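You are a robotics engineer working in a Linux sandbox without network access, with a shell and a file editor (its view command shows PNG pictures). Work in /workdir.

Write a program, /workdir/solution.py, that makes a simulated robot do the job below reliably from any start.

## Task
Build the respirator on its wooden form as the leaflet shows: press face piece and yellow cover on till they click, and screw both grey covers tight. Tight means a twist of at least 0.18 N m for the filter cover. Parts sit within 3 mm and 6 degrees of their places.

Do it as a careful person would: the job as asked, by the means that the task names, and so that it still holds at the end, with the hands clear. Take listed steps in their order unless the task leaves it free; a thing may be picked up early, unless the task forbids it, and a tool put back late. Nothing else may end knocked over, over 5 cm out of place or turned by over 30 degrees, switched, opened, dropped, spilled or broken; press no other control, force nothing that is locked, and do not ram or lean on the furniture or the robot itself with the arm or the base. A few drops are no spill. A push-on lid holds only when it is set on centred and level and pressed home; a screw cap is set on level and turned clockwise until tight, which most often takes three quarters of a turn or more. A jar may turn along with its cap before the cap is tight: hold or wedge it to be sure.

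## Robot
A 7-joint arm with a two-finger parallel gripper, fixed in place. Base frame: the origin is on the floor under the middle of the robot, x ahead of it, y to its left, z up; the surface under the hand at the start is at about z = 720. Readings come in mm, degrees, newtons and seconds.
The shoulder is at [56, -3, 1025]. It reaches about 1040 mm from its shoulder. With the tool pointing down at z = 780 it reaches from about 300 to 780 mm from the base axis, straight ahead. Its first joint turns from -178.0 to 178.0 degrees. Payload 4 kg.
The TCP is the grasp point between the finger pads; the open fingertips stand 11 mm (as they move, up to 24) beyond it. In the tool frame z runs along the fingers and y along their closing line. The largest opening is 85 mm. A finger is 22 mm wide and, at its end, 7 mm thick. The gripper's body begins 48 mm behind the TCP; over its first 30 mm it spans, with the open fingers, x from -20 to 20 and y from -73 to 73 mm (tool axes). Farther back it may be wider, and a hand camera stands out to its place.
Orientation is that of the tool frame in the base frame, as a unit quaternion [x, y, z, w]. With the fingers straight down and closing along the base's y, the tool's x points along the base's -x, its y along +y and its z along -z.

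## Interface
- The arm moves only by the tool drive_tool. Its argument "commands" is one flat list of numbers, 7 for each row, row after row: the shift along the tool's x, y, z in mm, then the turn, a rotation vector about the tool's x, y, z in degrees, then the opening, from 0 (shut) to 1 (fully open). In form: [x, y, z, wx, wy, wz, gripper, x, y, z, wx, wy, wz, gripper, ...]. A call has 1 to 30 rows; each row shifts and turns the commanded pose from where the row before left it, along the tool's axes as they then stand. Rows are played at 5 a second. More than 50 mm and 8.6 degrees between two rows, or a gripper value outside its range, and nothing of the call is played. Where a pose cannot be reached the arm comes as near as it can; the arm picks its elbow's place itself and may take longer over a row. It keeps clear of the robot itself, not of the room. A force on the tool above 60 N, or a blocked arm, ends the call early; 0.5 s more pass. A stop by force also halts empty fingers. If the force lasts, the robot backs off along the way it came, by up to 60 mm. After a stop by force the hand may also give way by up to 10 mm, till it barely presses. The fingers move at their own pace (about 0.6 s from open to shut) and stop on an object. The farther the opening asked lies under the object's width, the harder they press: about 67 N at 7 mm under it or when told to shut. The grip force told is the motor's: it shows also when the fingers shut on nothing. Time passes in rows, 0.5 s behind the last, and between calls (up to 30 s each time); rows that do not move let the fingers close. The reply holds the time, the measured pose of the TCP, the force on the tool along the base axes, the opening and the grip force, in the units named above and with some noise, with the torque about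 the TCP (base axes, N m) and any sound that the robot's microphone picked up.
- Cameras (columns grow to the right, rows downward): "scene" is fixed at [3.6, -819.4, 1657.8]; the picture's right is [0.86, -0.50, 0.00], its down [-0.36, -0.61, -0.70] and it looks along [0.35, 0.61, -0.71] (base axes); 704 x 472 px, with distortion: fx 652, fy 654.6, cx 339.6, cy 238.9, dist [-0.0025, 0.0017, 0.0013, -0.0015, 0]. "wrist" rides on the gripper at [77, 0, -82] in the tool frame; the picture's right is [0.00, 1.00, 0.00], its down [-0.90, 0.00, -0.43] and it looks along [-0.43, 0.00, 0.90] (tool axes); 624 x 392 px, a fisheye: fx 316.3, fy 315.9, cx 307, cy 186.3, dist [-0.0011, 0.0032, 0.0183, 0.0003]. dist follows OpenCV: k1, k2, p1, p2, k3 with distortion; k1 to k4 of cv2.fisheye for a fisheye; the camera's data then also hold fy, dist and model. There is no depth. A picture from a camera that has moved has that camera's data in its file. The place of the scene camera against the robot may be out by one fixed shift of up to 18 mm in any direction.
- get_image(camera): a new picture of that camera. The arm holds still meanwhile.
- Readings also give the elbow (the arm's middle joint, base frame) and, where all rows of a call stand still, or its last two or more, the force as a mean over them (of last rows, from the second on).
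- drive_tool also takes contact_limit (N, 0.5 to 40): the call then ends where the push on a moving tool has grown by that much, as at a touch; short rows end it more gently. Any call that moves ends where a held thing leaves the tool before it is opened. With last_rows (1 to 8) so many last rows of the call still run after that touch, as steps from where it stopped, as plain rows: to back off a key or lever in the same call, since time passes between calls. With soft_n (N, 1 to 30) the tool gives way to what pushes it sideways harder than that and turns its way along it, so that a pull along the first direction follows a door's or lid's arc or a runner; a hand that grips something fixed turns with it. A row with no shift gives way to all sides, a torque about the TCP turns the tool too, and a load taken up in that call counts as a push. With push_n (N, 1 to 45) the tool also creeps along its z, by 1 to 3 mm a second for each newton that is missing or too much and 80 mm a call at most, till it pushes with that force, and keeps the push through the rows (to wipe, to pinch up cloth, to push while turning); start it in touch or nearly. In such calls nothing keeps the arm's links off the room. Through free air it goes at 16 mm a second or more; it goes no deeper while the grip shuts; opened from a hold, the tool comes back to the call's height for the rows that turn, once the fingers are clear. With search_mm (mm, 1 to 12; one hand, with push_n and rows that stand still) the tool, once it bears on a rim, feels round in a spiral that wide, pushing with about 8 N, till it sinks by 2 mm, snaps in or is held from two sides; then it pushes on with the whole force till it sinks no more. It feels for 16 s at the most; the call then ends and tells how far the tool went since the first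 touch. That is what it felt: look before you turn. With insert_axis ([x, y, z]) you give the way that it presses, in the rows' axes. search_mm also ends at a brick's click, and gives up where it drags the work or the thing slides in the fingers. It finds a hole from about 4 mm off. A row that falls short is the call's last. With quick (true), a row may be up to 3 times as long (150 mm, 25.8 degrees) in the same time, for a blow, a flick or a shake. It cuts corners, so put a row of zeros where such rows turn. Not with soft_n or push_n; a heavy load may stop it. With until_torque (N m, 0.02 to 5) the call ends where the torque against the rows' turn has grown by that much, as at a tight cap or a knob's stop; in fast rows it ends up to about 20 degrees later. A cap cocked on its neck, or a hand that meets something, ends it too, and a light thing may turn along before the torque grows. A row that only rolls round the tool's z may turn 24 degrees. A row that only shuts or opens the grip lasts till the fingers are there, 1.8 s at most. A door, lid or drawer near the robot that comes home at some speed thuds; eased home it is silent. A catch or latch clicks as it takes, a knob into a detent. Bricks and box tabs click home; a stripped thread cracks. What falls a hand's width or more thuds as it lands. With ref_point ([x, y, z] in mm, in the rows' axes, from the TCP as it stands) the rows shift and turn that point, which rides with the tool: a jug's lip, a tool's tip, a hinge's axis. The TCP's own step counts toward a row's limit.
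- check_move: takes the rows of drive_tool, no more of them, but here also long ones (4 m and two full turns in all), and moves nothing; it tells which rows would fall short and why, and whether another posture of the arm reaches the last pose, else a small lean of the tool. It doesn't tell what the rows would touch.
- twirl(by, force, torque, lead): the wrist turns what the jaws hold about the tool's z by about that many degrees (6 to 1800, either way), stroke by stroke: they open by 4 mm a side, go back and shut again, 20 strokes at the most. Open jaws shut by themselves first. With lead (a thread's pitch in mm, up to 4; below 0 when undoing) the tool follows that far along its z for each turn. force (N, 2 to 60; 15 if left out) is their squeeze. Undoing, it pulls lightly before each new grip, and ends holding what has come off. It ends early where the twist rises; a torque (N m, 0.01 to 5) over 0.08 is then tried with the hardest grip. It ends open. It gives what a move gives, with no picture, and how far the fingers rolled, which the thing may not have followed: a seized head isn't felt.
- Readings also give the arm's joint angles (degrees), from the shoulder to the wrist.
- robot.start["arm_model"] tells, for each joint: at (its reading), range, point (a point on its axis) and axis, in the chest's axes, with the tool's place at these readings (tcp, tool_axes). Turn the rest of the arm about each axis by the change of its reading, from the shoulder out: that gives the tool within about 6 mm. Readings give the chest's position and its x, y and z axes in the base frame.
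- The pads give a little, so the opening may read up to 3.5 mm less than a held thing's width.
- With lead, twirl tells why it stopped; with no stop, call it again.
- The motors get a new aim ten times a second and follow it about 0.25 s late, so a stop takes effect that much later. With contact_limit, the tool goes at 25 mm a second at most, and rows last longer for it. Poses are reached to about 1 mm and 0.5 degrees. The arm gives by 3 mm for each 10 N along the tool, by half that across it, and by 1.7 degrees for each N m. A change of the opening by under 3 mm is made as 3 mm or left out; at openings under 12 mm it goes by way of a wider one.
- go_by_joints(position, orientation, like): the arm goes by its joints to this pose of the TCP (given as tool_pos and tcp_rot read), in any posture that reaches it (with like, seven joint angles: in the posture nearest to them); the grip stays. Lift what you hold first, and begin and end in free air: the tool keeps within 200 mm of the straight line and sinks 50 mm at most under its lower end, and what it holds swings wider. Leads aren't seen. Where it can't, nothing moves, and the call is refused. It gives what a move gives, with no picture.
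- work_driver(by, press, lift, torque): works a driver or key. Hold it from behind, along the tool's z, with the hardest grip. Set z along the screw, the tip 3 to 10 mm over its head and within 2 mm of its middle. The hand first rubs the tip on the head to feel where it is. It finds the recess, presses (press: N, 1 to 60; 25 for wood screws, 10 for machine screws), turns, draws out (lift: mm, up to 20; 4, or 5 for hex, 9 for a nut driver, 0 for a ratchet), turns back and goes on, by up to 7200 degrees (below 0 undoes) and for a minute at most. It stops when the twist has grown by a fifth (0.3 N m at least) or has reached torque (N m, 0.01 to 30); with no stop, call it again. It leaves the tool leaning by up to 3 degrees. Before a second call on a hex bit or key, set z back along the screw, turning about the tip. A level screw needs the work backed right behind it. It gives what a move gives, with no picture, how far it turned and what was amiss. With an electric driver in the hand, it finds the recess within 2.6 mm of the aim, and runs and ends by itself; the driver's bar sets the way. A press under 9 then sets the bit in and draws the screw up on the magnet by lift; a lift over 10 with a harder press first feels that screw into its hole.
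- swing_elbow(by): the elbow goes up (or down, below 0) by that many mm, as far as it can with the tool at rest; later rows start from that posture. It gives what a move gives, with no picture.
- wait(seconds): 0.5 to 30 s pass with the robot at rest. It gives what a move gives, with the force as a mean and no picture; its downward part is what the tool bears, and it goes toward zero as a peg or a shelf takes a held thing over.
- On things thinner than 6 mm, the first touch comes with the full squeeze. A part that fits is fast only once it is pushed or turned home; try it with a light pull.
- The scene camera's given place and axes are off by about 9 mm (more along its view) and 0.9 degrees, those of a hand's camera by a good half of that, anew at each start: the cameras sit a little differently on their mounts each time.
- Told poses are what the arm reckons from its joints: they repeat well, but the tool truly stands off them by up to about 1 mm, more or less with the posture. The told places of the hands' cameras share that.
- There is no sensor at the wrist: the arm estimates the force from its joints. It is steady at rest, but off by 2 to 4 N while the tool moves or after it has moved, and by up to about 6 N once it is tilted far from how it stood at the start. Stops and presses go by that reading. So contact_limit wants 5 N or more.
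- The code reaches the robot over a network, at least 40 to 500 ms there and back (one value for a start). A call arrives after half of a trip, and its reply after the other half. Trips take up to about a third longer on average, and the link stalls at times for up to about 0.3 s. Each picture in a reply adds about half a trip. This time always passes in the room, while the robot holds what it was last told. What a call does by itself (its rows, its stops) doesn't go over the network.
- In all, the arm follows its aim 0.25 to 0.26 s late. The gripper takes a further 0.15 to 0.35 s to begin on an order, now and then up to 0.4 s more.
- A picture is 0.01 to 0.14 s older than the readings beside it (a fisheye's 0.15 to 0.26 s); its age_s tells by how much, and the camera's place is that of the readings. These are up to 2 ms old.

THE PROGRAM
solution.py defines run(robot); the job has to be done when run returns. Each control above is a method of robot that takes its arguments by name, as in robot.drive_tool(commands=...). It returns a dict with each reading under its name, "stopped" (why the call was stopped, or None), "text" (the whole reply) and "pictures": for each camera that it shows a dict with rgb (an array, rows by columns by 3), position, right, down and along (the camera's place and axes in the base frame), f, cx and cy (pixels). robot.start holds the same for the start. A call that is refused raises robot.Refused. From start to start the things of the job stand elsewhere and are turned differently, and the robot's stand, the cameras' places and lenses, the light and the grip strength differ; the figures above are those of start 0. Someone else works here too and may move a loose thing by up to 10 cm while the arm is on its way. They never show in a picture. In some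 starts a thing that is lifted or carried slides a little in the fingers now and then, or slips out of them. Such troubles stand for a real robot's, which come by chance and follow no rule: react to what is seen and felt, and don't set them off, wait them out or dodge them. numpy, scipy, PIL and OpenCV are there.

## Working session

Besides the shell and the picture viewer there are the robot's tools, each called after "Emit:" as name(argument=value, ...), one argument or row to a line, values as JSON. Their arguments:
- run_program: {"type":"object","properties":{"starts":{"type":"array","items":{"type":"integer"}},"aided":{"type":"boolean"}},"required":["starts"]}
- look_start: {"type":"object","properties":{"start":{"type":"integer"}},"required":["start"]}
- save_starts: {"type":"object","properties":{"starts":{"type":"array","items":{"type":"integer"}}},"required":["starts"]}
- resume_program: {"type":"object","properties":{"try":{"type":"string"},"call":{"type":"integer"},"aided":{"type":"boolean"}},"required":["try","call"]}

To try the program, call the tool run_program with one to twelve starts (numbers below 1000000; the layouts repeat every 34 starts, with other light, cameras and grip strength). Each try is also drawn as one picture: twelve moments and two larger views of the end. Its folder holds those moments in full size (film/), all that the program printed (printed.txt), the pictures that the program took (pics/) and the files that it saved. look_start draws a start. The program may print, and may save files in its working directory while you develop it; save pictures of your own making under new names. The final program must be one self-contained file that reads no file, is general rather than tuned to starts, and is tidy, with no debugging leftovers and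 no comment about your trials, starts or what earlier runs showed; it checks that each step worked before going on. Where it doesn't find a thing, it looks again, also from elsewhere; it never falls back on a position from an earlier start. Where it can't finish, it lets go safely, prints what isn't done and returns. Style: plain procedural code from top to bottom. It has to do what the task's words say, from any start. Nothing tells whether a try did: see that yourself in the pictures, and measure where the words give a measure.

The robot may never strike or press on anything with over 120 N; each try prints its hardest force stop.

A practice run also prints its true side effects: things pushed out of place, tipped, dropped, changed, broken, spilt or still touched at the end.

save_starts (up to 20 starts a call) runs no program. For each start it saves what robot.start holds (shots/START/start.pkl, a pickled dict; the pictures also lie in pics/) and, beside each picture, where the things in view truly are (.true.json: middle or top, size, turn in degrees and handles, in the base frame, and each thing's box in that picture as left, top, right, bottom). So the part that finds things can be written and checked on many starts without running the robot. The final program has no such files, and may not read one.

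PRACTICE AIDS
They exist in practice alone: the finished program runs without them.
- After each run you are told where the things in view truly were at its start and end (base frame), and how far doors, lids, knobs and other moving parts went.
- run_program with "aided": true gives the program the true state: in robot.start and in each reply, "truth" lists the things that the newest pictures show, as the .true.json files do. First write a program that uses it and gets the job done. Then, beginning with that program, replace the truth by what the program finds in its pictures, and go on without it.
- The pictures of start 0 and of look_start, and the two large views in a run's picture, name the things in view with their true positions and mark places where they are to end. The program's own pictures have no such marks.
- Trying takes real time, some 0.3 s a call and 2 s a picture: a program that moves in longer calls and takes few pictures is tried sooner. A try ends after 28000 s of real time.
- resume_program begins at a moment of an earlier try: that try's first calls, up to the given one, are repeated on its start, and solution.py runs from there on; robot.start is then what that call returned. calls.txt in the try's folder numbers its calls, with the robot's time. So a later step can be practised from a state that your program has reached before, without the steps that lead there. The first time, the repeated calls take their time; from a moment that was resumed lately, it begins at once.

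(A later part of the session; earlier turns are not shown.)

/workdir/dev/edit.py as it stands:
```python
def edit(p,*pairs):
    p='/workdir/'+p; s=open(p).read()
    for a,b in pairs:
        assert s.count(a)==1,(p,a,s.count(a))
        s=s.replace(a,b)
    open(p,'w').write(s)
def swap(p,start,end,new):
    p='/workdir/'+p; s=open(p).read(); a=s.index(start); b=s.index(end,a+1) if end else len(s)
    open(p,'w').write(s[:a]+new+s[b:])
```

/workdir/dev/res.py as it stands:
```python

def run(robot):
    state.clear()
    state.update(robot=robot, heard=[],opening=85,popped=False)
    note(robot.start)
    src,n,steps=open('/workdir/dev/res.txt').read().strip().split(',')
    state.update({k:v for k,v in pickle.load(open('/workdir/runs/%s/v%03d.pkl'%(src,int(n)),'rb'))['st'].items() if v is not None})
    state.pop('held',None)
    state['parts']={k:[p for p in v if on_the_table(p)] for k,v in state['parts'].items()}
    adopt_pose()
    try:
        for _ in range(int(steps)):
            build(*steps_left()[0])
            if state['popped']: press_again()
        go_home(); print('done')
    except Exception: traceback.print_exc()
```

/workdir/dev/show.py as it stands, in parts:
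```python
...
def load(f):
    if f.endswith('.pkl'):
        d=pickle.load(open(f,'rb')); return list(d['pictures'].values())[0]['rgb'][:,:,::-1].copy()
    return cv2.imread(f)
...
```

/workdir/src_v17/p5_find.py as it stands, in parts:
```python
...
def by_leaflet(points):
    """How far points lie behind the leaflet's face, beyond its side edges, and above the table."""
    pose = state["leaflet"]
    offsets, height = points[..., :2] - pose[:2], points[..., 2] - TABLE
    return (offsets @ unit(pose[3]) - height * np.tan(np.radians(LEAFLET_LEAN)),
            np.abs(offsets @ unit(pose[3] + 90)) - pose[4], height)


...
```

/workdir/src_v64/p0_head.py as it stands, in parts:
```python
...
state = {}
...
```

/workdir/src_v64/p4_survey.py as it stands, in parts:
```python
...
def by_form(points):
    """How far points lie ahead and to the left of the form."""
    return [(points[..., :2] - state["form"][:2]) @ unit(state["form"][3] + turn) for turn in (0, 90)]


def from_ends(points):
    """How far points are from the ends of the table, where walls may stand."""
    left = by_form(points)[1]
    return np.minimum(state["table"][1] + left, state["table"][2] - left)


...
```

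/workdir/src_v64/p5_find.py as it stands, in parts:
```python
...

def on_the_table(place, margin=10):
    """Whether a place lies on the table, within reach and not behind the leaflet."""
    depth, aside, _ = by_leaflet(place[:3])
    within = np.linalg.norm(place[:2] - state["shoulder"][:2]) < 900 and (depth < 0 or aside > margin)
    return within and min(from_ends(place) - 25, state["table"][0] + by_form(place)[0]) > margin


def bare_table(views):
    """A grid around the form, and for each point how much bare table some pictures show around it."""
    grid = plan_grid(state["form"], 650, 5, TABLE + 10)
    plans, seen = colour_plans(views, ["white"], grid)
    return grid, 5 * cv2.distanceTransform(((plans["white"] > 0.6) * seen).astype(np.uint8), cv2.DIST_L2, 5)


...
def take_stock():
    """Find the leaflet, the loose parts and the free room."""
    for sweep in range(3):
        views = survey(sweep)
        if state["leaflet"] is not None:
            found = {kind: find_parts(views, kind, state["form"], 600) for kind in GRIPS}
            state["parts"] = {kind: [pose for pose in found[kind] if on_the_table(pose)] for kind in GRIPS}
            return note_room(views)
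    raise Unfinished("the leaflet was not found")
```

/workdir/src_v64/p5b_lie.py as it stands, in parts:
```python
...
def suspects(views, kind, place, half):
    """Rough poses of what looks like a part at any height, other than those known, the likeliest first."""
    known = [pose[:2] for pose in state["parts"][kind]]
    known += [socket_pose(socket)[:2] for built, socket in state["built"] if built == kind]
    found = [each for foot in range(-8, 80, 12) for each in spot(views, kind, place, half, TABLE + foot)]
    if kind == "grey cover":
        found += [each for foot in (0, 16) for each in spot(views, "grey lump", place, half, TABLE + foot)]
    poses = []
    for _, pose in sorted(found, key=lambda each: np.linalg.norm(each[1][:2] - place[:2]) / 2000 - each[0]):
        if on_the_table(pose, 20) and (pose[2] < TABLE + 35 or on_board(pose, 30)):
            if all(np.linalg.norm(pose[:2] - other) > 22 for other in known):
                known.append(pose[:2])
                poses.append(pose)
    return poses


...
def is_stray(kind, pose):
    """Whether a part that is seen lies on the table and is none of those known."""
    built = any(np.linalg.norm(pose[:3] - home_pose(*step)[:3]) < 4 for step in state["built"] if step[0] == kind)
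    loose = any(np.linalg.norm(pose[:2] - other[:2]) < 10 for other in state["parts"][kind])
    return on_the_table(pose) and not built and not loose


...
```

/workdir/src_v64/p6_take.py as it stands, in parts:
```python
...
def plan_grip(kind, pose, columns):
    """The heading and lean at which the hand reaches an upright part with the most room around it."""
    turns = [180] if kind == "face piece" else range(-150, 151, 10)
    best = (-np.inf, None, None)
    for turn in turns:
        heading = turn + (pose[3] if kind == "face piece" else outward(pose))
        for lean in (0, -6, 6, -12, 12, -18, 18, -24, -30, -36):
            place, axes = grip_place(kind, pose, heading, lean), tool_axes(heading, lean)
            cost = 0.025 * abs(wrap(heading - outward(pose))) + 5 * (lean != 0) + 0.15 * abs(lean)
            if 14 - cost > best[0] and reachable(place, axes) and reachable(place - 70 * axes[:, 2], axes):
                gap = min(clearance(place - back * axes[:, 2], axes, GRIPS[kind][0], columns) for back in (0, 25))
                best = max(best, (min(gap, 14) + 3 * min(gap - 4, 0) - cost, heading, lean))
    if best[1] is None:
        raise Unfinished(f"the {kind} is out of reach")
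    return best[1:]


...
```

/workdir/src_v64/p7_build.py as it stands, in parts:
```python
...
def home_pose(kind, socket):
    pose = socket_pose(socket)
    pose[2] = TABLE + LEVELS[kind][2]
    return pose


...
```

```bash
cd /workdir && python3 - <<'E'
import sys; sys.path.insert(0,'dev')
from edit import edit,swap
swap('src/p5_find.py','def on_the_table','def bare_table','''def on_the_table(kind, place):
    """Whether a part at a place is on the table, within reach and not behind the leaflet.

    A dark part has to lie well inside the table's edge, as the floor beyond it is dark too.
    """
    depth, aside, _ = by_leaflet(place[:3])
    within = np.linalg.norm(place[:2] - state["shoulder"][:2]) < 960 and (depth < 0 or aside > 15)
    inside = state["table"][0] + by_form(place)[0]
    return within and from_ends(place) > 35 and inside > (15 if kind in ("grey cover", "face piece") else -10)


''')
edit('src/p5_find.py',("if on_the_table(pose)] for kind","if on_the_table(kind, pose)] for kind"))
edit('src/p5b_lie.py',("if on_the_table(pose, 20) and","if on_the_table(kind, pose) and"),("return on_the_table(pose) and","return on_the_table(kind, pose) and"),
("home_pose(*step)[:3]) < 4 for","home_pose(*step)[:3]) < 11 for"))
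edit('src/p6_take.py',("for lean in (0, -6, 6, -12, 12, -18, 18, -24, -30, -36):","for lean in (0, -6, 6, -12, 12, -18, 18, -24, -30, -36, -42, -48, -54):"))
edit('dev/res.py',("on_the_table(p)","on_the_table(k,p)"))
E
cat > dev/t23.py <<'E'
# replay the pictures of a clean run through the old code's search, offline
import json,glob,numpy as np,cv2,sys
from scipy.spatial.transform import Rotation
run='runs/065_start23'
print(json.load(open(run+'/pics/282_wrist.json')) if glob.glob(run+'/pics/282_wrist.json') else sorted(int(f.split('/')[-1].split('_')[0]) for f in glob.glob(run+'/pics/*wrist.json'))[80:92])
E
python3 dev/t23.py | cut -c1-600; python3 dev/lint.py; awk 'length>120' src/*.py; dev/build.sh dev/log.py
```

```text
[310, 312, 314, 316, 318, 321, 323, 325, 327, 343, 345, 347]
unused top ['run']
```

Emit:
run_program(
  starts=[23,57],
  aided=true,
)

```text
start 23: the program ran to its end; ended at 662 s after 372 calls; force stops 0; side effects: none; picture: runs/066_start23/film.png
truly, at the start (base frame, mm): valve disc middle [469.0, 285.0, 729.0], turned -135.0 degrees; valve disc middle [423.0, 622.0, 729.0], turned -143.0 degrees; valve disc middle [370.0, 575.0, 729.0], turned -145.0 degrees; pleated filter middle [699.0, 87.0, 731.0], turned 120.0 degrees; pleated filter middle [757.0, 274.0, 731.0], turned -47.0 degrees; respirator face piece middle [329.0, 445.0, 751.0], turned -28.0 degrees; filter cover middle [510.0, 175.0, 732.0], turned -180.0 degrees; filter cover middle [898.0, 281.0, 732.0], turned 166.0 degrees; outlet cover middle [720.0, 202.0, 731.0], turned 106.0 degrees; glove pack middle [841.0, 21.0, 739.0], turned 44.0 degrees
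truly, at the end (base frame, mm): valve disc middle [572.0, 290.0, 788.0], turned -159.0 degrees; pleated filter middle [641.0, 296.0, 794.0], turned 156.0 degrees; pleated filter middle [579.0, 358.0, 794.0], turned -64.0 degrees; respirator face piece middle [607.0, 325.0, 764.0], turned -45.0 degrees; filter cover middle [579.0, 358.0, 796.0], turned -166.0 degrees; filter cover middle [640.0, 295.0, 796.0], turned -171.0 degrees; outlet cover middle [572.0, 290.0, 790.0], turned 134.0 degrees; respirator leaflet middle [748.0, 587.0, 853.0], turned -54.0 degrees; glove pack middle [841.0, 21.0, 739.0], turned 44.0 degrees
truly, parts that move: brown carton left wall turns from 90 (shut) to 0 (open) degrees: 2 at the start, 2 to 2 on the way, 2 at the end; brown carton left bottom flap turns from 90 (shut) to 0 (open) degrees: 0 at the start, 0 to 0 on the way, 0 at the end; brown carton left top flap turns from 90 (shut) to 0 (open) degrees: 0 at the start, 0 to 0 on the way, 0 at the end
The respirator is built.
mount [ 0.7  4.8  8.2 -0.2 -0.4 -0.5] form [607.6 325.6  45. ]

start 57: the program ran to its end; ended at 726 s after 410 calls; force stops 0; side effects: none; picture: runs/066_start57/film.png
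truly, at the start (base frame, mm): valve disc middle [469.0, 285.0, 729.0], turned -135.0 degrees; valve disc middle [423.0, 622.0, 729.0], turned -143.0 degrees; valve disc middle [370.0, 575.0, 729.0], turned -145.0 degrees; pleated filter middle [699.0, 87.0, 731.0], turned 120.0 degrees; pleated filter middle [757.0, 274.0, 731.0], turned -47.0 degrees; respirator face piece middle [329.0, 445.0, 751.0], turned -28.0 degrees; filter cover middle [510.0, 175.0, 732.0], turned -180.0 degrees; filter cover middle [898.0, 281.0, 732.0], turned 166.0 degrees; outlet cover middle [720.0, 202.0, 731.0], turned 106.0 degrees
truly, at the end (base frame, mm): valve disc middle [573.0, 290.0, 788.0], turned -159.0 degrees; pleated filter middle [640.0, 296.0, 794.0], turned 157.0 degrees; pleated filter middle [579.0, 358.0, 794.0], turned 76.0 degrees; respirator face piece middle [607.0, 325.0, 764.0], turned -45.0 degrees; filter cover middle [578.0, 358.0, 796.0], turned -166.0 degrees; filter cover middle [640.0, 296.0, 796.0], turned -176.0 degrees; outlet cover middle [573.0, 290.0, 790.0], turned 144.0 degrees; respirator leaflet middle [748.0, 587.0, 853.0], turned -54.0 degrees; glove pack middle [841.0, 21.0, 739.0], turned 44.0 degrees
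truly, parts that move: brown carton left top flap turns from 90 (shut) to 0 (open) degrees: 0 at the start, 0 to 0 on the way, 0 at the end; brown carton left wall turns from 90 (shut) to 0 (open) degrees: 2 at the start, 2 to 2 on the way, 2 at the end; brown carton front top flap turns from 90 (shut) to 0 (open) degrees: 0 at the start, 0 to 0 on the way, 0 at the end; brown carton left bottom flap turns from 90 (shut) to 0 (open) degrees: 0 at the start, 0 to 0 on the way, 0 at the end; brown carton front bottom flap turns from 90 (shut) to 0 (open) degrees: 0 at the start, 0 to 0 on the way, 0 at the end
Beginning again with the filter: the filter slipped out of the fingers.
The respirator is built.
mount [ 3.7 -0.6 -4.7 -0.1 -0.1 -0.3] form [608.1 325.6  45.1]
```

```bash
cd /workdir; ls; ls runs | tail -20; cat dev/build.sh; cat dev/res.py; cat dev/res.txt; wc -l src/*.py
```

```text
dev
pics
runs
shots
solution.py
src
src_v17
src_v35
src_v37
src_v38
src_v46
src_v53
src_v54
src_v63
src_v64
start0
063_start147
064_start153
064_start154
064_start155
064_start170
064_start171
064_start172
064_start173
064_start174
064_start175
064_start176
064_start177
064_start178
065_start20
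065_start21
065_start22
065_start23
065_start24
066_start23
066_start57
#!/bin/bash
cd /workdir; cat src/p0*.py src/p1*.py src/p2*.py src/p3*.py src/p4*.py src/p5_*.py src/p5b*.py src/p6*.py src/p7*.py "$@" > solution.py

def run(robot):
    state.clear()
    state.update(robot=robot, heard=[],opening=85,popped=False)
    note(robot.start)
    src,n,steps=open('/workdir/dev/res.txt').read().strip().split(',')
    state.update({k:v for k,v in pickle.load(open('/workdir/runs/%s/v%03d.pkl'%(src,int(n)),'rb'))['st'].items() if v is not None})
    state.pop('held',None)
    state['parts']={k:[p for p in v if on_the_table(k,p)] for k,v in state['parts'].items()}
    adopt_pose()
    try:
        for _ in range(int(steps)):
            build(*steps_left()[0])
            if state['popped']: press_again()
        go_home(); print('done')
    except Exception: traceback.print_exc()
062_start147,211,2
  134 src/p0_head.py
  124 src/p1_arm.py
  117 src/p2_cam.py
  105 src/p3_fit.py
  130 src/p4_survey.py
  132 src/p5_find.py
  200 src/p5b_lie.py
  373 src/p6_take.py
  284 src/p7_build.py
 1599 total
```

```bash
cd /workdir; cat src/p0_head.py src/p1_arm.py src/p2_cam.py
```

```text
"""Build the respirator on its wooden form, in the order of the leaflet.

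Lengths are in mm, angles in degrees, places in the base frame. A pose of a part is
[x, y, z of its foot, turn, tilt about x, tilt about y]. The hand's heading is the
direction in which its camera looks across the table.
"""
from contextlib import suppress
from functools import lru_cache
from itertools import combinations, product

import cv2
import numpy as np
from scipy.ndimage import gaussian_filter1d
from scipy.optimize import least_squares
from scipy.spatial.transform import Rotation

TABLE = 720.0
CAMERA_AT = np.array([77.0, 0.0, -82.0])
BOARD_HALF, BOARD_THICK, FORM_TOP = 84.9, 9.8, 43.5
CUP_APART, OUTLET_BACK = 44.0, 52.0
LEAFLET_WIDE, LEAFLET_TALL, LEAFLET_LEAN = 420.0, 265.0, 30.0
NEAR, FAR, WHOLE = 1, -1, 0
UP = np.array([0.0, 0.0, 1.0])

# The steps of the leaflet: a part, and the cup (0, 1) or the outlet (2) where it goes.
STEPS = [("face piece", None), ("valve disc", 0), ("valve disc", 1), ("valve disc", 2),
         ("filter", 0), ("filter", 1), ("grey cover", 0), ("grey cover", 1), ("yellow cover", 2)]

# The parts that only lie in their places, and those that snap on, with the height at which they can be pressed.
LAID_IN = ("valve disc", "filter")
SNAP_ON = {"face piece": 58.4, "yellow cover": 82.2}

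# Round edges of each part: ahead, left, radius, height, and the half that the camera sees.
RINGS = {
    "valve disc": [(0, 0, 12.5, 1.8, FAR), (0, 0, 12.5, 0.1, NEAR)],
    "seated valve": [(0, 0, 12.5, 1.8, WHOLE), (0, 0, 3.9, 18, WHOLE)],
    "filter": [(0, 0, 24, 21.8, FAR), (0, 0, 23.9, 19.2, NEAR), (0, 0, 24, 0.6, NEAR), (0, 0, 9, 22, WHOLE)],
    "grey cover": [(0, 0, 29.5, 23.7, FAR), (0, 0, 29.5, 0, NEAR), (0, 0, 27.6, 23.7, WHOLE),
                   (0, 0, 19.3, 23.7, WHOLE), (0, 0, 16.6, 23.7, WHOLE), (0, 0, 8.2, 23.7, WHOLE)],
    "yellow cover": [(0, 0, 19.1, 21, FAR), (0, 0, 19.1, 1, NEAR), (0, 0, 17, 21.8, WHOLE)],
    "cup": [(0, 0, 27, 61.3, FAR), (0, 0, 26.8, 42.3, NEAR), (0, 0, 24.7, 61.3, FAR),
            (0, 0, 24.6, 50.7, FAR), (0, 0, 12.9, 47, FAR), (0, 0, 13.9, 50.2, NEAR)],
    "outlet": [(0, 0, 16.3, 53.8, FAR), (0, 0, 13, 47, FAR), (0, 0, 14, 54.6, NEAR),
               (0, 0, 16.5, 46.8, NEAR), (0, 0, 19.3, 43.2, NEAR)],
}
SOCKETS = [("cup", 0, CUP_APART), ("cup", 0, -CUP_APART), ("outlet", -OUTLET_BACK, 0)]
RINGS["face piece"] = [(ahead, left, *ring[2:]) for kind, ahead, left in SOCKETS for ring in RINGS[kind]]

# How each part looks from above at a height: colour, weight, and patches (ahead, left, inner and outer radius).
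PATTERNS = {
    "valve disc": (2, [("orange", 1, [(0, 0, 0, 12.5)]), ("orange", -1, [(0, 0, 15, 24)])]),
    "filter": (22, [("pink", 1, [(0, 0, 9, 24)]), ("pink", -1, [(0, 0, 26, 36)])]),
    "grey cover": (23, [("ribbed", 1, [(0, 0, 0, 29.5)]), ("ribbed", -1, [(0, 0, 33, 43)])]),
    "grey lump": (23, [("dull", 0.9, [(0, 0, 0, 12)]), ("dull", -0.9, [(0, 0, 37, 47)])]),
    "yellow cover": (21, [("yellow", 1, [(0, 0, 0, 19)]), ("yellow", -1, [(0, 0, 21, 31)])]),
    "face piece": (58, [
        ("black", 0.6, [(0, -CUP_APART, 0, 27), (0, CUP_APART, 0, 27), (-OUTLET_BACK, 0, 0, 17), (-12, 0, 0, 18)]),
        ("blue", 0.4, [(32, 0, 0, 18), (-32, -27, 0, 9), (-32, 27, 0, 9)]),
        ("black", -0.4, [(36, 0, 0, 24), (-38, -34, 0, 16), (-38, 34, 0, 16), (0, -84, 0, 12), (0, 84, 0, 12)])]),
}

# The round parts as stacks of tubes (inner and outer radius, lower and upper end), with the height
# of their middle, their colour, and how well their edges must match a picture.
SOLIDS = {
    "valve disc": ([(0, 12.5, 0, 2), (0, 3.9, 2, 18)], 4, "orange", 0.22),
    "filter": ([(9, 24, 0, 2.6), (9, 24, 2.6, 19.4), (9, 24, 19.4, 22)], 11, "pink", 0.4),
    "grey cover": ([(27.6, 29.5, 0, 23.7), (16.6, 19.3, 22.7, 23.7), (0, 8.2, 22.7, 23.7)], 12, "grey", 0.515),
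    "yellow cover": ([(17, 19.1, 0, 21.7), (0, 5, 20.7, 21.7)], 11, "yellow", 0.32),
    "cup": ([(24.7, 27, 42.3, 61.3), (13, 24.7, 42.3, 50.7)], 52, "black", 0.25),
}

# The bare form and the face piece on it as columns: ahead, left, top over the table, radius.
FORM_COLUMNS = [(-20, 0, FORM_TOP, 40), (25, 0, FORM_TOP, 30)]
FACE_COLUMNS = [(-10, 0, 36, 60), (36, 0, 44, 34), (0, 0, 58, 45), (30, 0, 60, 22), (-OUTLET_BACK, 0, 67.6, 19),
                (-25, 68, 32, 10), (-25, -68, 32, 10), (0, CUP_APART, 63, 27), (0, -CUP_APART, 63, 27)]
FACE_COLUMNS += [(26 * np.cos(angle), left + 26 * np.sin(angle), 74.3, 1.3)
                 for left in (CUP_APART, -CUP_APART) for angle in np.radians(np.arange(0, 360, 10))]

# Opening to come with, height of the fingertips over the foot, width held, opening to let go.
GRIPS = {
    "face piece": (58, 52.5, 43.3, 58), "valve disc": (30, 9.5, 7, 18), "filter": (66, 13.5, 47.3, 58),
    "grey cover": (76, 6, 59.3, 74), "yellow cover": (56, 7, 37.9, 52),
}

# Heights of each part's foot over the table: at the rim of its place, set on, home, and the highest that is in.
LEVELS = {
    "face piece": (46, 14.5, 13, 21.5), "valve disc": (63.7, 59.3, 59.3, 60.2), "filter": (74.3, 63, 63, 64.5),
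    "grey cover": (75.6, 70.7, 64.3, 74.8), "yellow cover": (66.8, 60.5, 59, 62),
}

# By how much a light part in the fingers looks out of place against the dark face piece, in the tool frame.
GLARE = {
    "face piece": (0, 0, 0), "valve disc": (-0.75, 0, 0), "filter": (1.3, 0, -1.5),
    "grey cover": (0.8, 0, -1.1), "yellow cover": (1.2, 0, -1.4),
}

# Hue range and least saturation of each colour, against the white of the table.
COLOURS = {
    "wood": (24, 46, 0.22), "orange": (8, 36, 0.55), "yellow": (36, 62, 0.45),
    "pink": (305, 350, 0.3), "blue": (195, 222, 0.25),
}

state = {}


class Unfinished(Exception):
    """The job cannot go on."""


class Setback(Exception):
    """A try at a step went wrong; the step can be begun again."""


def unit(angle):
    return np.array([np.cos(np.radians(angle)), np.sin(np.radians(angle))])


def bearing(vector):
    return np.degrees(np.arctan2(vector[1], vector[0]))


def wrap(angle):
    return (angle + 180) % 360 - 180


def rotation(vector):
    return Rotation.from_rotvec(vector, degrees=True).as_matrix()


def beside(pose, ahead, left):
    """The point on the plan that lies so far ahead and to the left of a pose."""
    return pose[:2] + ahead * unit(pose[3]) + left * unit(pose[3] + 90)


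# ---------------------------------------------------------------- the arm

def tool_axes(heading, lean=0.0):
    """Fingers down; a positive lean swings their tips toward the heading."""
    return rotation([0, 0, heading]) @ rotation([0, -lean, 0]) @ np.diag([-1.0, 1.0, -1.0])


def tip_length(opening):
    """How far the fingertips stand beyond the TCP at an opening."""
    return np.interp(opening, [0, 13, 25, 38, 50, 59, 72, 85], [24, 24.3, 23.9, 22.8, 21, 19, 15.5, 11])


def listen(reply):
    sounds = [line for line in reply["text"].splitlines() if line.startswith("heard")]
    state["heard"] += sounds
    state["popped"] |= any("pop" in line for line in sounds)
    return reply


def heard(*sounds):
    return any(sound in line for line in state["heard"] for sound in sounds)


def note(reply):
    state["reply"] = reply
    state["at"] = np.array(reply["tool_pos"], float)
    state["axes"] = Rotation.from_quat(reply["tcp_rot"]).as_matrix()
    return listen(reply)


def outward(place):
    """The heading at which the wrist is in the middle of its range over a place."""
    return bearing(place[:2] - state["shoulder"][:2]) + 180


def adopt_pose():
    """Take the measured pose as the commanded one, with the wrist's winding."""
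    axes, roll = state["axes"], state["reply"]["joint angles"][6]
    heading = bearing(axes[:, 1]) - 90
    turn = wrap(heading - outward(state["at"]))
    if abs(turn) > 90 and turn * roll < 0:
        turn += 360 * np.sign(roll)
    state["aim"], state["aim_axes"] = state["at"].copy(), axes
    state["heading"] = outward(state["at"]) + turn
    state["lean"] = np.degrees(np.arcsin(axes[:2, 2] @ unit(heading)))


def move(place=None, heading=None, lean=None, opening=None, step=40.0, rest=0, **options):
    """Go in a straight line; the heading is reached the way that the wrist allows."""
    start, axes = state["aim"], state["aim_axes"]
    place = start if place is None else np.array(place, float)
    heading = state["heading"] + (0 if heading is None else wrap(heading - state["heading"]))
    if abs(heading - outward(place)) > 188:
        heading = outward(place) + wrap(heading - outward(place))
    lean = state["lean"] if lean is None else lean
    if opening is not None:
        state["opening"] = opening
    way, turn, tip = place - start, heading - state["heading"], lean - state["lean"]
    askew = Rotation.from_matrix(axes @ tool_axes(state["heading"], state["lean"]).T).as_rotvec(degrees=True)
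    count = int(np.ceil(max(np.linalg.norm(way) / step, (np.hypot(turn, tip) + np.linalg.norm(askew)) / 8, 1)))
    rows, poses, reached = [], [axes], start
    for done in np.arange(1, count + 1) / count:
        plain = tool_axes(state["heading"] + turn * done, state["lean"] + tip * done)
        poses.append(rotation(askew * (1 - done)) @ plain)
        spin = Rotation.from_matrix(poses[-2].T @ poses[-1]).as_rotvec(degrees=True)
        shift = np.round((start + way * done - reached) @ poses[-2], 1)  # the arm takes whole tenths of a mm
        reached = reached + poses[-2] @ shift
        rows.append([*shift, *spin, state["opening"] / 85])
    rows += [[0, 0, 0, 0, 0, 0, state["opening"] / 85]] * rest
    for first in range(0, len(rows), 30):
        commands = [float(value) for row in rows[first:first + 30] for value in row]
        reply = note(state["robot"].drive_tool(commands=commands, **options))
        if reply["stopped"]:
            break
    state.update(aim=reached, aim_axes=poses[-1], heading=heading, lean=lean)
    short = np.linalg.norm(state["at"] - place) > 4 + 0.35 * np.linalg.norm(reply["ft_force"])
    if reply["stopped"] or "push_n" in options:
        if abs(turn) + abs(tip) > 1 or "until_torque" in options:
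            adopt_pose()
        elif "push_n" in options or np.linalg.norm(way) < 0.5:
            state["aim"] = state["at"].copy()
        else:
            state["aim"] = start + way * (way @ (state["at"] - start)) / (way @ way)
    elif short or "out of reach" in reply["text"]:
        adopt_pose()
    return reply


def rise(height, **options):
    return move([*state["aim"][:2], height], **options)


def reachable(place, axes):
    """Whether elbow and wrist stay well within their ranges at a pose of the tool."""
    upper, fore, hand = state["links"]
    way = place - hand * axes[:, 2] - state["shoulder"]
    elbow = np.degrees(np.arccos(np.clip((way @ way - upper ** 2 - fore ** 2) / (2 * upper * fore), -1, 1)))
    slope = bearing([np.hypot(*way[:2]), way[2]]) - bearing(fore * unit(0) + upper * unit(elbow))
    forearm = [*(unit(slope)[0] * unit(bearing(way))), unit(slope)[1]]
    return 26 < elbow < 142 and axes[:, 2] @ forearm > np.cos(np.radians(112))


def measure_arm(start):
    """The place of the shoulder, and the lengths of upper arm, forearm and hand."""
    model = start["arm_model"]
    points = np.array(model["point"]) + start["chest position"]
    state["shoulder"] = np.array([*points[0, :2], points[1, 2]])
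    state["links"] = np.linalg.norm(np.diff([*model["point"][1:6:2], model["tcp"]], axis=0), axis=1)


def unwind(place):
    """Go by the joints into the plain posture, elbow up and camera outward."""
    heading = outward(place)
    try:
        note(state["robot"].go_by_joints(
            position=[float(value) for value in place],
            orientation=Rotation.from_matrix(tool_axes(heading)).as_quat().tolist(),
            like=[float(heading - 180), 20.0, 0.0, 85.0, 0.0, 75.0, 0.0]))
    except state["robot"].Refused:
        move(place, heading, 0)
        return
    state.update(aim=np.array(place, float), aim_axes=tool_axes(heading), heading=heading, lean=0.0)


# ---------------------------------------------------------------- pictures

def make_view(picture):
    """A picture with its colours referred to the white of the table."""
    left, _, right = np.linalg.svd(np.array([picture["right"], picture["down"], picture["along"]], float).T)
    rgb = picture["rgb"].astype(np.float32)
    least = rgb.min(axis=2)
    rgb /= np.median(rgb[least >= np.percentile(least, 88)], axis=0)
    return {**picture, "told_axes": left @ right, "rgb": rgb, "tone": np.sqrt(rgb + 0.01),
            "hsv": cv2.cvtColor(cv2.GaussianBlur(rgb, (0, 0), 0.7), cv2.COLOR_RGB2HSV),
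            "hand": (state["at"], state["axes"], state["reply"]["grip_width"])}


def look(camera="wrist"):
    return make_view(listen(state["robot"].get_image(camera=camera))["pictures"][camera])


def camera_pose(view):
    """The told pose of a camera; for the wrist, with its mounting error taken out."""
    axes = view["told_axes"]
    if view["model"] != "fisheye":
        return np.array(view["position"], float), axes
    place = view["hand"][0] + view["hand"][1] @ CAMERA_AT
    return place + axes @ state["mount"][:3], axes @ rotation(state["mount"][3:])


def project(view, points):
    place, axes = camera_pose(view)
    local = (points - place) @ axes
    across, k = np.hypot(local[..., 0], local[..., 1]) + 1e-9, view["dist"]
    if view["model"] == "fisheye":
        angle = np.arctan2(across, local[..., 2])
        square = angle * angle
        scale = angle * (1 + square * (k[0] + square * (k[1] + square * (k[2] + square * k[3])))) / across
    else:
        scale = 1 / np.maximum(local[..., 2], 1)
    return np.stack([view["cx"] + view["f"] * scale * local[..., 0],
                     view["cy"] + view["fy"] * scale * local[..., 1]], axis=-1)


def sample(image, pixels, method=cv2.INTER_LINEAR):
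    pixels = pixels.astype(np.float32)
    return cv2.remap(image, pixels[..., 0], pixels[..., 1], method)


def open_part(view):
    """Where the picture shows the room and not the fingers."""
    if "open" not in view:
        view["open"] = np.zeros(view["rgb"].shape[:2], np.float32)
        view["open"][4:-4, 4:-4] = 1
        if view["model"] == "fisheye":
            place, axes, opening = view["hand"]
            tip, inner = tip_length(opening), opening / 2
            for side in (-1, 1):
                for shape in ([(inner - 1, tip), (inner + 8, tip), (inner - 1, -25), (inner + 8, -25)],
                              [(inner + 5, tip - 12), (inner + 16, tip - 12), (inner, -30), (inner + 22, -30)]):
                    corners = np.array([[x, side * y, z] for y, z in shape for x in (-11.5, 11.5)])
                    hull = cv2.convexHull(project(view, place + corners @ axes.T).astype(np.int32))
                    cv2.fillConvexPoly(view["open"], hull, 0)
            knuckles = int(project(view, place + axes @ [15, inner, tip - 34])[1])
            columns = np.abs(np.arange(view["open"].shape[1]) - view["cx"]) > 2.4 * inner
            view["open"][knuckles:, columns] = 0
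    return view["open"]


def coloured(view, colour):
    hue, saturation, value = cv2.split(view["hsv"])
    if colour == "ribbed":
        window = cv2.getStructuringElement(cv2.MORPH_ELLIPSE, (9, 9))
        streaked = cv2.erode(value, window) < 0.68 * cv2.dilate(value, window)
        mask = (saturation * value < 0.1) & (value < 0.74) & streaked
    elif colour == "grey":
        mask = (saturation * value < 0.1) & (value > 0.25) & (value < 0.74)
    elif colour == "dull":
        mask = (saturation * value < 0.08) & (value > 0.15) & (value < 0.6)
    elif colour == "black":
        mask = (value < 0.5) & (saturation * value < 0.07)
    elif colour == "bright":
        mask = saturation * value > 0.14
    elif colour == "white":
        mask = (saturation < 0.16) & (value > 0.62)
    else:
        low, high, least = COLOURS[colour]
        mask = (hue > low) & (hue < high) & (saturation > least) & (value > 0.08)
    return mask.astype(np.float32)


def plan_grid(centre, half, pitch, height):
    steps = np.arange(-half, half + 1e-6, pitch)
    x, y = np.meshgrid(centre[0] + steps, centre[1] + steps)
    return np.stack([x, y, np.full_like(x, height)], axis=-1)


def share(plan, seen, shape):
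    """For each place, the share of a shape laid there that has a colour, and that is seen."""
    shape = shape.astype(np.float32) / shape.sum()
    cover = cv2.filter2D(seen, -1, shape, borderType=cv2.BORDER_CONSTANT)
    return cv2.filter2D(plan * seen, -1, shape, borderType=cv2.BORDER_CONSTANT) / np.maximum(cover, 0.05), cover


def spot_form(view):
    """Score and rough pose of the wooden square that is best seen in a picture."""
    grid = plan_grid([450, 0], 800, 5, TABLE + BOARD_THICK)
    pixels = project(view, grid)
    wood, seen = sample(coloured(view, "wood"), pixels), sample(open_part(view), pixels)
    local, best = plan_grid([0, 0], 165, 5, 0)[..., :2], (0.0, None)
    for turn in range(0, 90, 5):
        reach = np.maximum(np.abs(local @ unit(turn)), np.abs(local @ unit(turn + 90)))
        inside, cover = share(wood, seen, reach < BOARD_HALF)
        around, cover_around = share(wood, seen, (reach > BOARD_HALF) & (reach < BOARD_HALF + 30))
        score = (inside - 1.5 * around) * (cover > 0.7) * (cover_around > 0.6)
        if score.max() > best[0]:
            x, y, _ = grid.reshape(-1, 3)[score.argmax()]
            best = (score.max(), np.array([x, y, TABLE, turn, 0, 0]))
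    return best
```

```bash
cd /workdir; cat src/p3_fit.py src/p4_survey.py src/p5_find.py
```

```text
# ---------------------------------------------------------------- fitting outlines to edges

def pose_axes(pose):
    return rotation([pose[4], pose[5], 0]) @ rotation([0, 0, pose[3]])


def as_pose(foot, axes):
    tilt = Rotation.align_vectors(axes[:, 2], UP)[0]
    return np.array([*foot, bearing(tilt.inv().apply(axes[:, 0])), *tilt.as_rotvec(degrees=True)[:2]])


def outline(kind, eye):
    """Points on the edges of a thing and their outward normals, for an eye in its own frame."""
    points, normals = [], []
    if kind == "board":
        for side in range(0, 360, 90):
            normal = np.array([*unit(side), 0])
            height = 0 if eye @ normal > BOARD_HALF else BOARD_THICK
            for along in np.linspace(-78, 78, 40):
                points.append(BOARD_HALF * normal + [*(along * unit(side + 90)), height])
                normals.append(normal)
    elif kind == "form":
        cos, sin = unit(np.arange(0, 360, 4))
        points = np.stack([56.2 * cos - 1.7, 37.6 * sin * (1 - 0.39 * cos), np.full_like(cos, FORM_TOP)], axis=1)
        normals = np.cross(np.roll(points, -1, axis=0) - np.roll(points, 1, axis=0), [0, 0, 1])
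    elif kind == "squeezed valve":
        cos, sin = unit(np.arange(-60, 61, 4))
        points = np.concatenate([np.stack([12.5 * cos, 10.2 * sin, 0 * cos + z], axis=1) for z in (0, 2)])
        normals = points * [10.2 ** 2, 12.5 ** 2, 0]
    else:
        for ahead, left, radius, height, side in RINGS[kind]:
            for angle in np.linspace(0, 360, int(30 + 1.5 * radius), endpoint=False):
                normal = np.array([*unit(angle), 0])
                point = radius * normal + [ahead, left, height]
                if side * (normal @ (eye - point)) >= 0:
                    points.append(point)
                    normals.append(normal)
    return np.array(points), np.array(normals) / np.linalg.norm(normals, axis=1, keepdims=True)


def find_edges(view, kind, pose, reach, slack):
    """Match an outline to a picture: shift it by up to reach pixels, then each point by up to slack."""
    axes = pose_axes(pose)
    points, normals = outline(kind, (camera_pose(view)[0] - pose[:3]) @ axes)
    pixels = project(view, pose[:3] + points @ axes.T)
    along = project(view, pose[:3] + (points + 0.1 * np.cross(normals, [0, 0, 1])) @ axes.T) - pixels
    along /= np.linalg.norm(along, axis=1, keepdims=True)
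    across = along[:, ::-1] * [-1, 1]
    seen = sample(open_part(view), pixels[None])[0] > 0.9
    steps = np.arange(-reach - slack - 2, reach + slack + 2.01, 0.25)
    lines = pixels[:, None] + steps[:, None] * across[:, None]
    profile = sum(sample(view["tone"], lines + k * along[:, None], cv2.INTER_CUBIC) for k in (-1, 0, 1)) / 3
    slope = 4 * gaussian_filter1d(profile, 2.5, axis=1, order=1)
    strength = np.linalg.norm(slope + 1.0 * (slope - slope.mean(axis=2, keepdims=True)), axis=2) * seen[:, None]
    shifts = plan_grid([0, 0], reach, 0.5, 0)[..., :2].reshape(-1, 2)
    offsets = shifts[np.linalg.norm(shifts, axis=1) <= reach] @ across.T
    each = np.arange(len(points))
    votes = np.sqrt(strength)[each, np.rint((offsets - steps[0]) * 4).astype(int)].sum(axis=1)
    window = np.abs(steps - offsets[votes.argmax()][:, None]) <= slack
    best = np.clip((strength * window).argmax(axis=1), 1, len(steps) - 2)
    before, peak, after = (strength[each, best + k] for k in (-1, 0, 1))
    offset = steps[best] + 0.125 * np.clip((before - after) / (before - 2 * peak + after - 1e-9), -1, 1)
    weight = np.clip(peak / 0.06, 0, 1) * (peak >= before) * (peak >= after) * (peak > 0.008)
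    return {"view": view, "points": points, "pixels": pixels + offset[:, None] * across,
            "across": across, "weight": weight, "seen": seen}


def misfit(edges, pose):
    pixels = project(edges["view"], pose[:3] + edges["points"] @ pose_axes(pose).T)
    return ((pixels - edges["pixels"]) * edges["across"]).sum(axis=1)


def fit(views, kind, guess, freedom, reach=10, with_mount=False):
    """Refine a pose from pictures, and tell what share of the outline lies on edges.

    freedom holds, row by row, the changes of pose that are to be expected. If
    with_mount is set, the wrist camera's mounting error is refined along with the pose.
    """
    freedom, count = np.array(freedom, float), len(freedom)
    mount_spread = np.array([5, 5, 8, 0.6, 0.6, 0.6])
    values = np.concatenate([np.zeros(count), state["mount"] / mount_spread if with_mount else []])

    def apply(values):
        if with_mount:
            state["mount"] = values[count:] * mount_spread
        return guess + values[:count] @ freedom

    def errors(values):
        pose = apply(values)
        scaled = np.concatenate([misfit(edges, pose) * edges["weight"] for edges in found]) / spread
        return np.concatenate([np.sign(scaled) * np.sqrt(np.log1p(scaled ** 2)), values])

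    for shift, slack in ((reach, max(2, reach / 4)), (min(reach, 3), 2), (1, 1.5), (0.5, 1.25)):
        found = [find_edges(view, kind, apply(values), shift, slack) for view in views]
        spread = max(0.5, shift / 3)
        values = least_squares(errors, values, max_nfev=25).x
    pose = apply(values)
    hits = sum(((np.abs(misfit(edges, pose)) < 0.9) * (edges["weight"] > 0.3)).sum() for edges in found)
    return pose, hits / max(sum(edges["seen"].sum() for edges in found), 20)


def on_table(turning=False):
    return [[20, 0, 0, 0, 0, 0], [0, 20, 0, 0, 0, 0]] + turning * [[0, 0, 0, 10, 0, 0]]


# ---------------------------------------------------------------- getting to know the table

def by_leaflet(points):
    """How far points lie behind the leaflet's face, beyond its side edges, and above the table."""
    pose = state["leaflet"]
    offsets, height = points[..., :2] - pose[:2], points[..., 2] - TABLE
    return (offsets @ unit(pose[3]) - height * np.tan(np.radians(LEAFLET_LEAN)),
            np.abs(offsets @ unit(pose[3] + 90)) - pose[4], height)


def by_form(points):
    """How far points lie ahead and to the left of the form."""
    return [(points[..., :2] - state["form"][:2]) @ unit(state["form"][3] + turn) for turn in (0, 90)]


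def from_ends(points):
    """How far points are from the ends of the table, where walls may stand."""
    left = by_form(points)[1]
    return np.minimum(state["table"][1] + left, state["table"][2] - left)


def in_the_open(place):
    """The nearest place at which the upright hand is free to turn without touching the leaflet or a wall."""
    if "table" in state:
        inward = -np.sign(by_form(place)[1]) * np.array([*unit(state["form"][3] + 90), 0])
        place = place + max(125 - from_ends(place), 0) * inward
    if state["leaflet"] is not None:
        place = place - max(by_leaflet(place + 80 * UP)[0] + 135, 0) * np.array([*unit(state["leaflet"][3]), 0])
    return place


def viewpoint(place, height, heading):
    """Where the hand stands to have its camera over a place, or as near to that as the arm reaches."""
    axes = tool_axes(heading)
    target = in_the_open(np.array([*(place - (axes @ CAMERA_AT)[:2]), height]))
    for _ in range(60):
        if reachable(target, axes):
            break
        away = target[:2] - state["shoulder"][:2]
        target[:2] += 8 * np.sign(450 - np.linalg.norm(away)) * away / np.linalg.norm(away)
    return target


def look_from(place, height, heading):
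    move(viewpoint(place, height, heading), heading, 0, rest=1)
    return look()


def find_form(start):
    """Rough pose of the form: from the first pictures, else from a sweep over the table."""
    score, form = max((spot_form(make_view(picture)) for picture in start["pictures"].values()), key=lambda f: f[0])
    directions = [20, 45, -10, -35]
    for _ in range(len(directions) + 1):
        place = form[:2] if score > 0.55 else state["shoulder"][:2] + 480 * unit(directions.pop(0))
        heading = outward(place)
        if "unwound" not in state:
            state["unwound"] = True
            unwind(np.array([*(state["shoulder"][:2] - 430 * unit(heading)), TABLE + 300]))
        score, form = spot_form(look_from(place - 70 * unit(heading), TABLE + 290, heading))
        if score > 0.7 and np.linalg.norm(form[:2] - place) < 120:
            return form
        if score <= 0.55:
            score, form = spot_form(look("scene"))
        if score <= 0.55 and not directions:
            break
    raise Unfinished("the wooden form was not found")


def calibrate(form):
    """Look at the form from several sides, for its pose and the camera's mounting error; give the pictures."""
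    views = []
    for turn, height, aside in ((0, 250, 0), (-90, 150, 0), (0, 120, -100), (0, 120, 100), (90, 150, 0)):
        heading = outward(form) + turn
        place = form[:2] - 0.25 * (height + 80) * unit(heading) + aside * unit(heading + 90)
        views.append(look_from(place, TABLE + height, heading))
    form, _ = fit(views[:1], "board", form, on_table(True), reach=16)
    form, _ = fit(views, "board", form, on_table(True), reach=24, with_mount=True)
    form, quality = fit(views, "board", form, on_table(True), reach=4, with_mount=True)
    if quality < 0.6:
        raise Unfinished("the wooden form was not seen clearly")
    ways = [form + [0, 0, 0, turn, 0, 0] for turn in range(0, 360, 90)]
    matches = [sum(find_edges(view, "form", way, 1, 1)["weight"].sum() for view in views) for way in ways]
    state["form"] = ways[np.argmax(matches)]
    return views


def sight_lines(view, pixels):
    place, axes = camera_pose(view)
    lens = np.array([[view["f"], 0, view["cx"]], [0, view["fy"], view["cy"]], [0, 0, 1]])
    flat = cv2.fisheye.undistortPoints(np.array(pixels).reshape(-1, 1, 2), lens, np.array(view["dist"]))[:, 0]
    ways = np.column_stack([flat, np.ones(len(flat))]) @ axes.T
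    return place, ways / np.linalg.norm(ways, axis=1, keepdims=True)


def triangulate(one, other):
    """The points in space of the marks that two wrist pictures have in common."""
    marks = [cv2.SIFT_create(contrastThreshold=0.02).detectAndCompute(
        np.clip(230 * view["tone"].mean(axis=2), 0, 255).astype(np.uint8), open_part(view).astype(np.uint8))
        for view in (one, other)]
    pairs = [best for best, second in cv2.BFMatcher().knnMatch(marks[0][1], marks[1][1], k=2)
             if best.distance < 0.8 * second.distance]
    if not pairs:
        return np.zeros((0, 3))
    start, ways = sight_lines(one, [marks[0][0][pair.queryIdx].pt for pair in pairs])
    end, other_ways = sight_lines(other, [marks[1][0][pair.trainIdx].pt for pair in pairs])
    normals = np.cross(ways, other_ways)
    sines = np.linalg.norm(normals, axis=1) + 1e-9
    depths = (np.cross(end - start, other_ways) * normals).sum(axis=1) / sines ** 2
    meet = (np.abs(normals @ (end - start)) < 1.5 * sines) & (depths > 100) & (sines > 0.07)
    return (start + depths[:, None] * ways)[meet]


def find_leaflet(rows):
    """The middle of the leaflet's lower edge, the way that it leans, and its half width."""
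    points = np.concatenate([triangulate(*pair) for row in rows for pair in zip(row, row[1:])])
    points = points[(points[:, 2] > TABLE + 30) & (points[:, 2] < TABLE + LEAFLET_TALL)]
    face, pose = points[:0], None
    for turn in range(360):
        feet = points[:, :2] @ unit(turn) - (points[:, 2] - TABLE) * np.tan(np.radians(LEAFLET_LEAN))
        together = np.abs(feet - feet[:, None]) < 4
        if len(feet) and together.sum(axis=1).max() > len(face):
            chosen = together[together.sum(axis=1).argmax()]
            face, pose = points[chosen], np.array([*(feet[chosen].mean() * unit(turn)), TABLE, turn])
    if len(face) < 25:
        return None
    right, left = np.sort(face[:, :2] @ unit(pose[3] + 90))[[1, -2]]
    pose[:2] = beside(pose, 0, (left + right) / 2)
    return np.array([*pose, max(LEAFLET_WIDE - (left - right) / 2, (left - right) / 2 + 5)])


# ---------------------------------------------------------------- finding parts

def in_sight(view, points):
    """Which points of a grid are in the picture, with neither fingers nor leaflet in front."""
    eye, shown = camera_pose(view)[0], sample(open_part(view), project(view, points))
    if state["leaflet"] is None:
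        return shown
    depth, eye_depth = by_leaflet(points)[0], by_leaflet(eye)[0]
    _, aside, height = by_leaflet(points + (depth / (depth - eye_depth + 1e-9))[..., None] * (eye - points))
    hidden = (depth * eye_depth < 0) & (aside < 0) & (height < LEAFLET_TALL)
    return shown * ~hidden


def patch_shape(patches, turn, pitch):
    half = pitch * np.ceil(max(np.hypot(ahead, left) + outer for ahead, left, _, outer in patches) / pitch)
    local, shape = plan_grid([0, 0], half, pitch, 0)[..., :2], False
    for ahead, left, inner, outer in patches:
        distance = np.linalg.norm(local - ahead * unit(turn) - left * unit(turn + 90), axis=-1)
        shape = shape | ((distance >= inner) & (distance < outer))
    return shape


def colour_plans(views, colours, grid):
    """How much of each colour the pictures show on a grid, steep views counting most, and what is seen."""
    plans, seen = dict.fromkeys(colours, 0), 0
    for view in views:
        eye, pixels = camera_pose(view)[0], project(view, grid)
        steep = (eye[2] - grid[..., 2]) / np.linalg.norm(grid - eye, axis=-1)
        weight = in_sight(view, grid) * (steep ** 4).astype(np.float32)
        plans = {colour: plan + weight * sample(coloured(view, colour), pixels) for colour, plan in plans.items()}
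        seen = seen + weight
    return {colour: plan / (seen + 1e-6) for colour, plan in plans.items()}, (seen > 0.03).astype(np.float32)


def spot(views, kind, centre, half, foot=TABLE):
    """Scores and rough poses of what looks like a part in some pictures, the best first."""
    height, pattern = PATTERNS[kind]
    pitch, turns = (4.0, range(0, 360, 10)) if kind == "face piece" else (2.5, [0])
    grid = plan_grid(centre, half, pitch, foot + height)
    plans, seen = colour_plans(views, [colour for colour, _, _ in pattern], grid)
    scores = []
    for turn in turns:
        shares = [share(plans[colour], seen, patch_shape(patches, turn, pitch)) for colour, _, patches in pattern]
        scores.append(sum(part[1] * found for part, (found, _) in zip(pattern, shares)) * (shares[0][1] > 0.75))
    score, turn = np.max(scores, axis=0), np.array(turns)[np.argmax(scores, axis=0)]
    peaks = (score == cv2.dilate(score, np.ones((15, 15)))) & (score > 0.3)
    found = [(value, np.array([*point[:2], foot, angle, 0, 0]))
             for value, point, angle in zip(score[peaks], grid[peaks], turn[peaks])]
    return sorted(found, key=lambda each: -each[0])


def find_parts(views, kind, centre, half):
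    """Poses of the parts of a kind that stand on the table around a place."""
    poses = []
    for score, pose in spot(views, kind, centre, half)[:8]:
        showing = [view for view in views if in_sight(view, pose[None, None, :3] + [0, 0, 10]).all()]
        nearest = sorted(showing, key=lambda view: np.linalg.norm(camera_pose(view)[0] - pose[:3]))[:2]
        if score < 0.42 or not nearest:
            continue
        sight = camera_pose(nearest[0])[0] - pose[:3] - PATTERNS[kind][0] * UP
        nearer, reach = np.array([*(sight / sight[2]), 0, 0, 0]), np.ceil(4 * nearest[0]["f"] / np.linalg.norm(sight))
        turns = (-10, -6, -2, 2, 6, 10) if kind == "face piece" else (0,)
        freedom = on_table(len(turns) > 1) + [nearer]
        pose, quality = max((fit(nearest, kind, pose + [0, 0, 0, turn, 0, 0], freedom, reach) for turn in turns),
                            key=lambda each: each[1])
        pose -= (pose[2] - TABLE) * nearer
        if score * quality > 0.33 and all(np.linalg.norm(pose[:2] - other[:2]) > 15 for other in poses):
            poses.append(pose)
    return poses


def on_the_table(kind, place):
    """Whether a part at a place is on the table, within reach and not behind the leaflet.

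    A dark part has to lie well inside the table's edge, as the floor beyond it is dark too.
    """
    depth, aside, _ = by_leaflet(place[:3])
    within = np.linalg.norm(place[:2] - state["shoulder"][:2]) < 960 and (depth < 0 or aside > 15)
    inside = state["table"][0] + by_form(place)[0]
    return within and from_ends(place) > 35 and inside > (15 if kind in ("grey cover", "face piece") else -10)


def bare_table(views):
    """A grid around the form, and for each point how much bare table some pictures show around it."""
    grid = plan_grid(state["form"], 650, 5, TABLE + 10)
    plans, seen = colour_plans(views, ["white"], grid)
    return grid, 5 * cv2.distanceTransform(((plans["white"] > 0.6) * seen).astype(np.uint8), cv2.DIST_L2, 5)


def note_table(views):
    """Widen what is known of the table: how far it reaches toward the robot, to the right and to the left."""
    grid, room = bare_table(views)
    ahead, left = by_form(grid)
    labels = cv2.connectedComponents(((room > 20) & (ahead < BOARD_HALF)).astype(np.uint8))[1]
    top = np.isin(labels, labels[np.hypot(ahead, left) < 170]) & (labels > 0)
    reaches = [way[top].max(initial=BOARD_HALF) + 20 for way in (-ahead, -left, left)]
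    state["table"] = np.maximum(state.get("table", 0), reaches)


def note_room(views):
    """Note the spots within easy reach, with the room that each of them has."""
    grid, room = bare_table(views)
    span = np.linalg.norm(grid[..., :2] - state["shoulder"][:2], axis=-1)
    usable = (span > 340) & (span < 640) & (by_leaflet(grid)[0] < -70) & (from_ends(grid) > 170)
    state["room"] = np.column_stack([grid[usable][:, :2], room[usable]])


def survey(sweep):
    """Pictures of the table on both sides of the form; they also tell where the leaflet stands."""
    form, rows = state["form"], []
    ahead, stops = ((-20, (380, 290, 200)), (-130, (450, 300, 150)), (70, (500, 400, 100)))[sweep % 3]
    rise(TABLE + 300)
    for side in (-1, 1):
        rows.append([look_from(beside(form, ahead, side * left), TABLE + 300, form[3] - side * 90)
                     for left in stops[::-side]])
    note_table(rows[0] + rows[1])
    if state["leaflet"] is None:
        state["leaflet"] = find_leaflet(rows)
    return rows[0] + rows[1] + [look_from(beside(form, 100, 0), TABLE + 300, form[3] + 180)]


def take_stock():
    """Find the leaflet, the loose parts and the free room."""
    for sweep in range(3):
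        views = survey(sweep)
        if state["leaflet"] is not None:
            found = {kind: find_parts(views, kind, state["form"], 600) for kind in GRIPS}
            state["parts"] = {kind: [pose for pose in found[kind] if on_the_table(kind, pose)] for kind in GRIPS}
            return note_room(views)
    raise Unfinished("the leaflet was not found")
```

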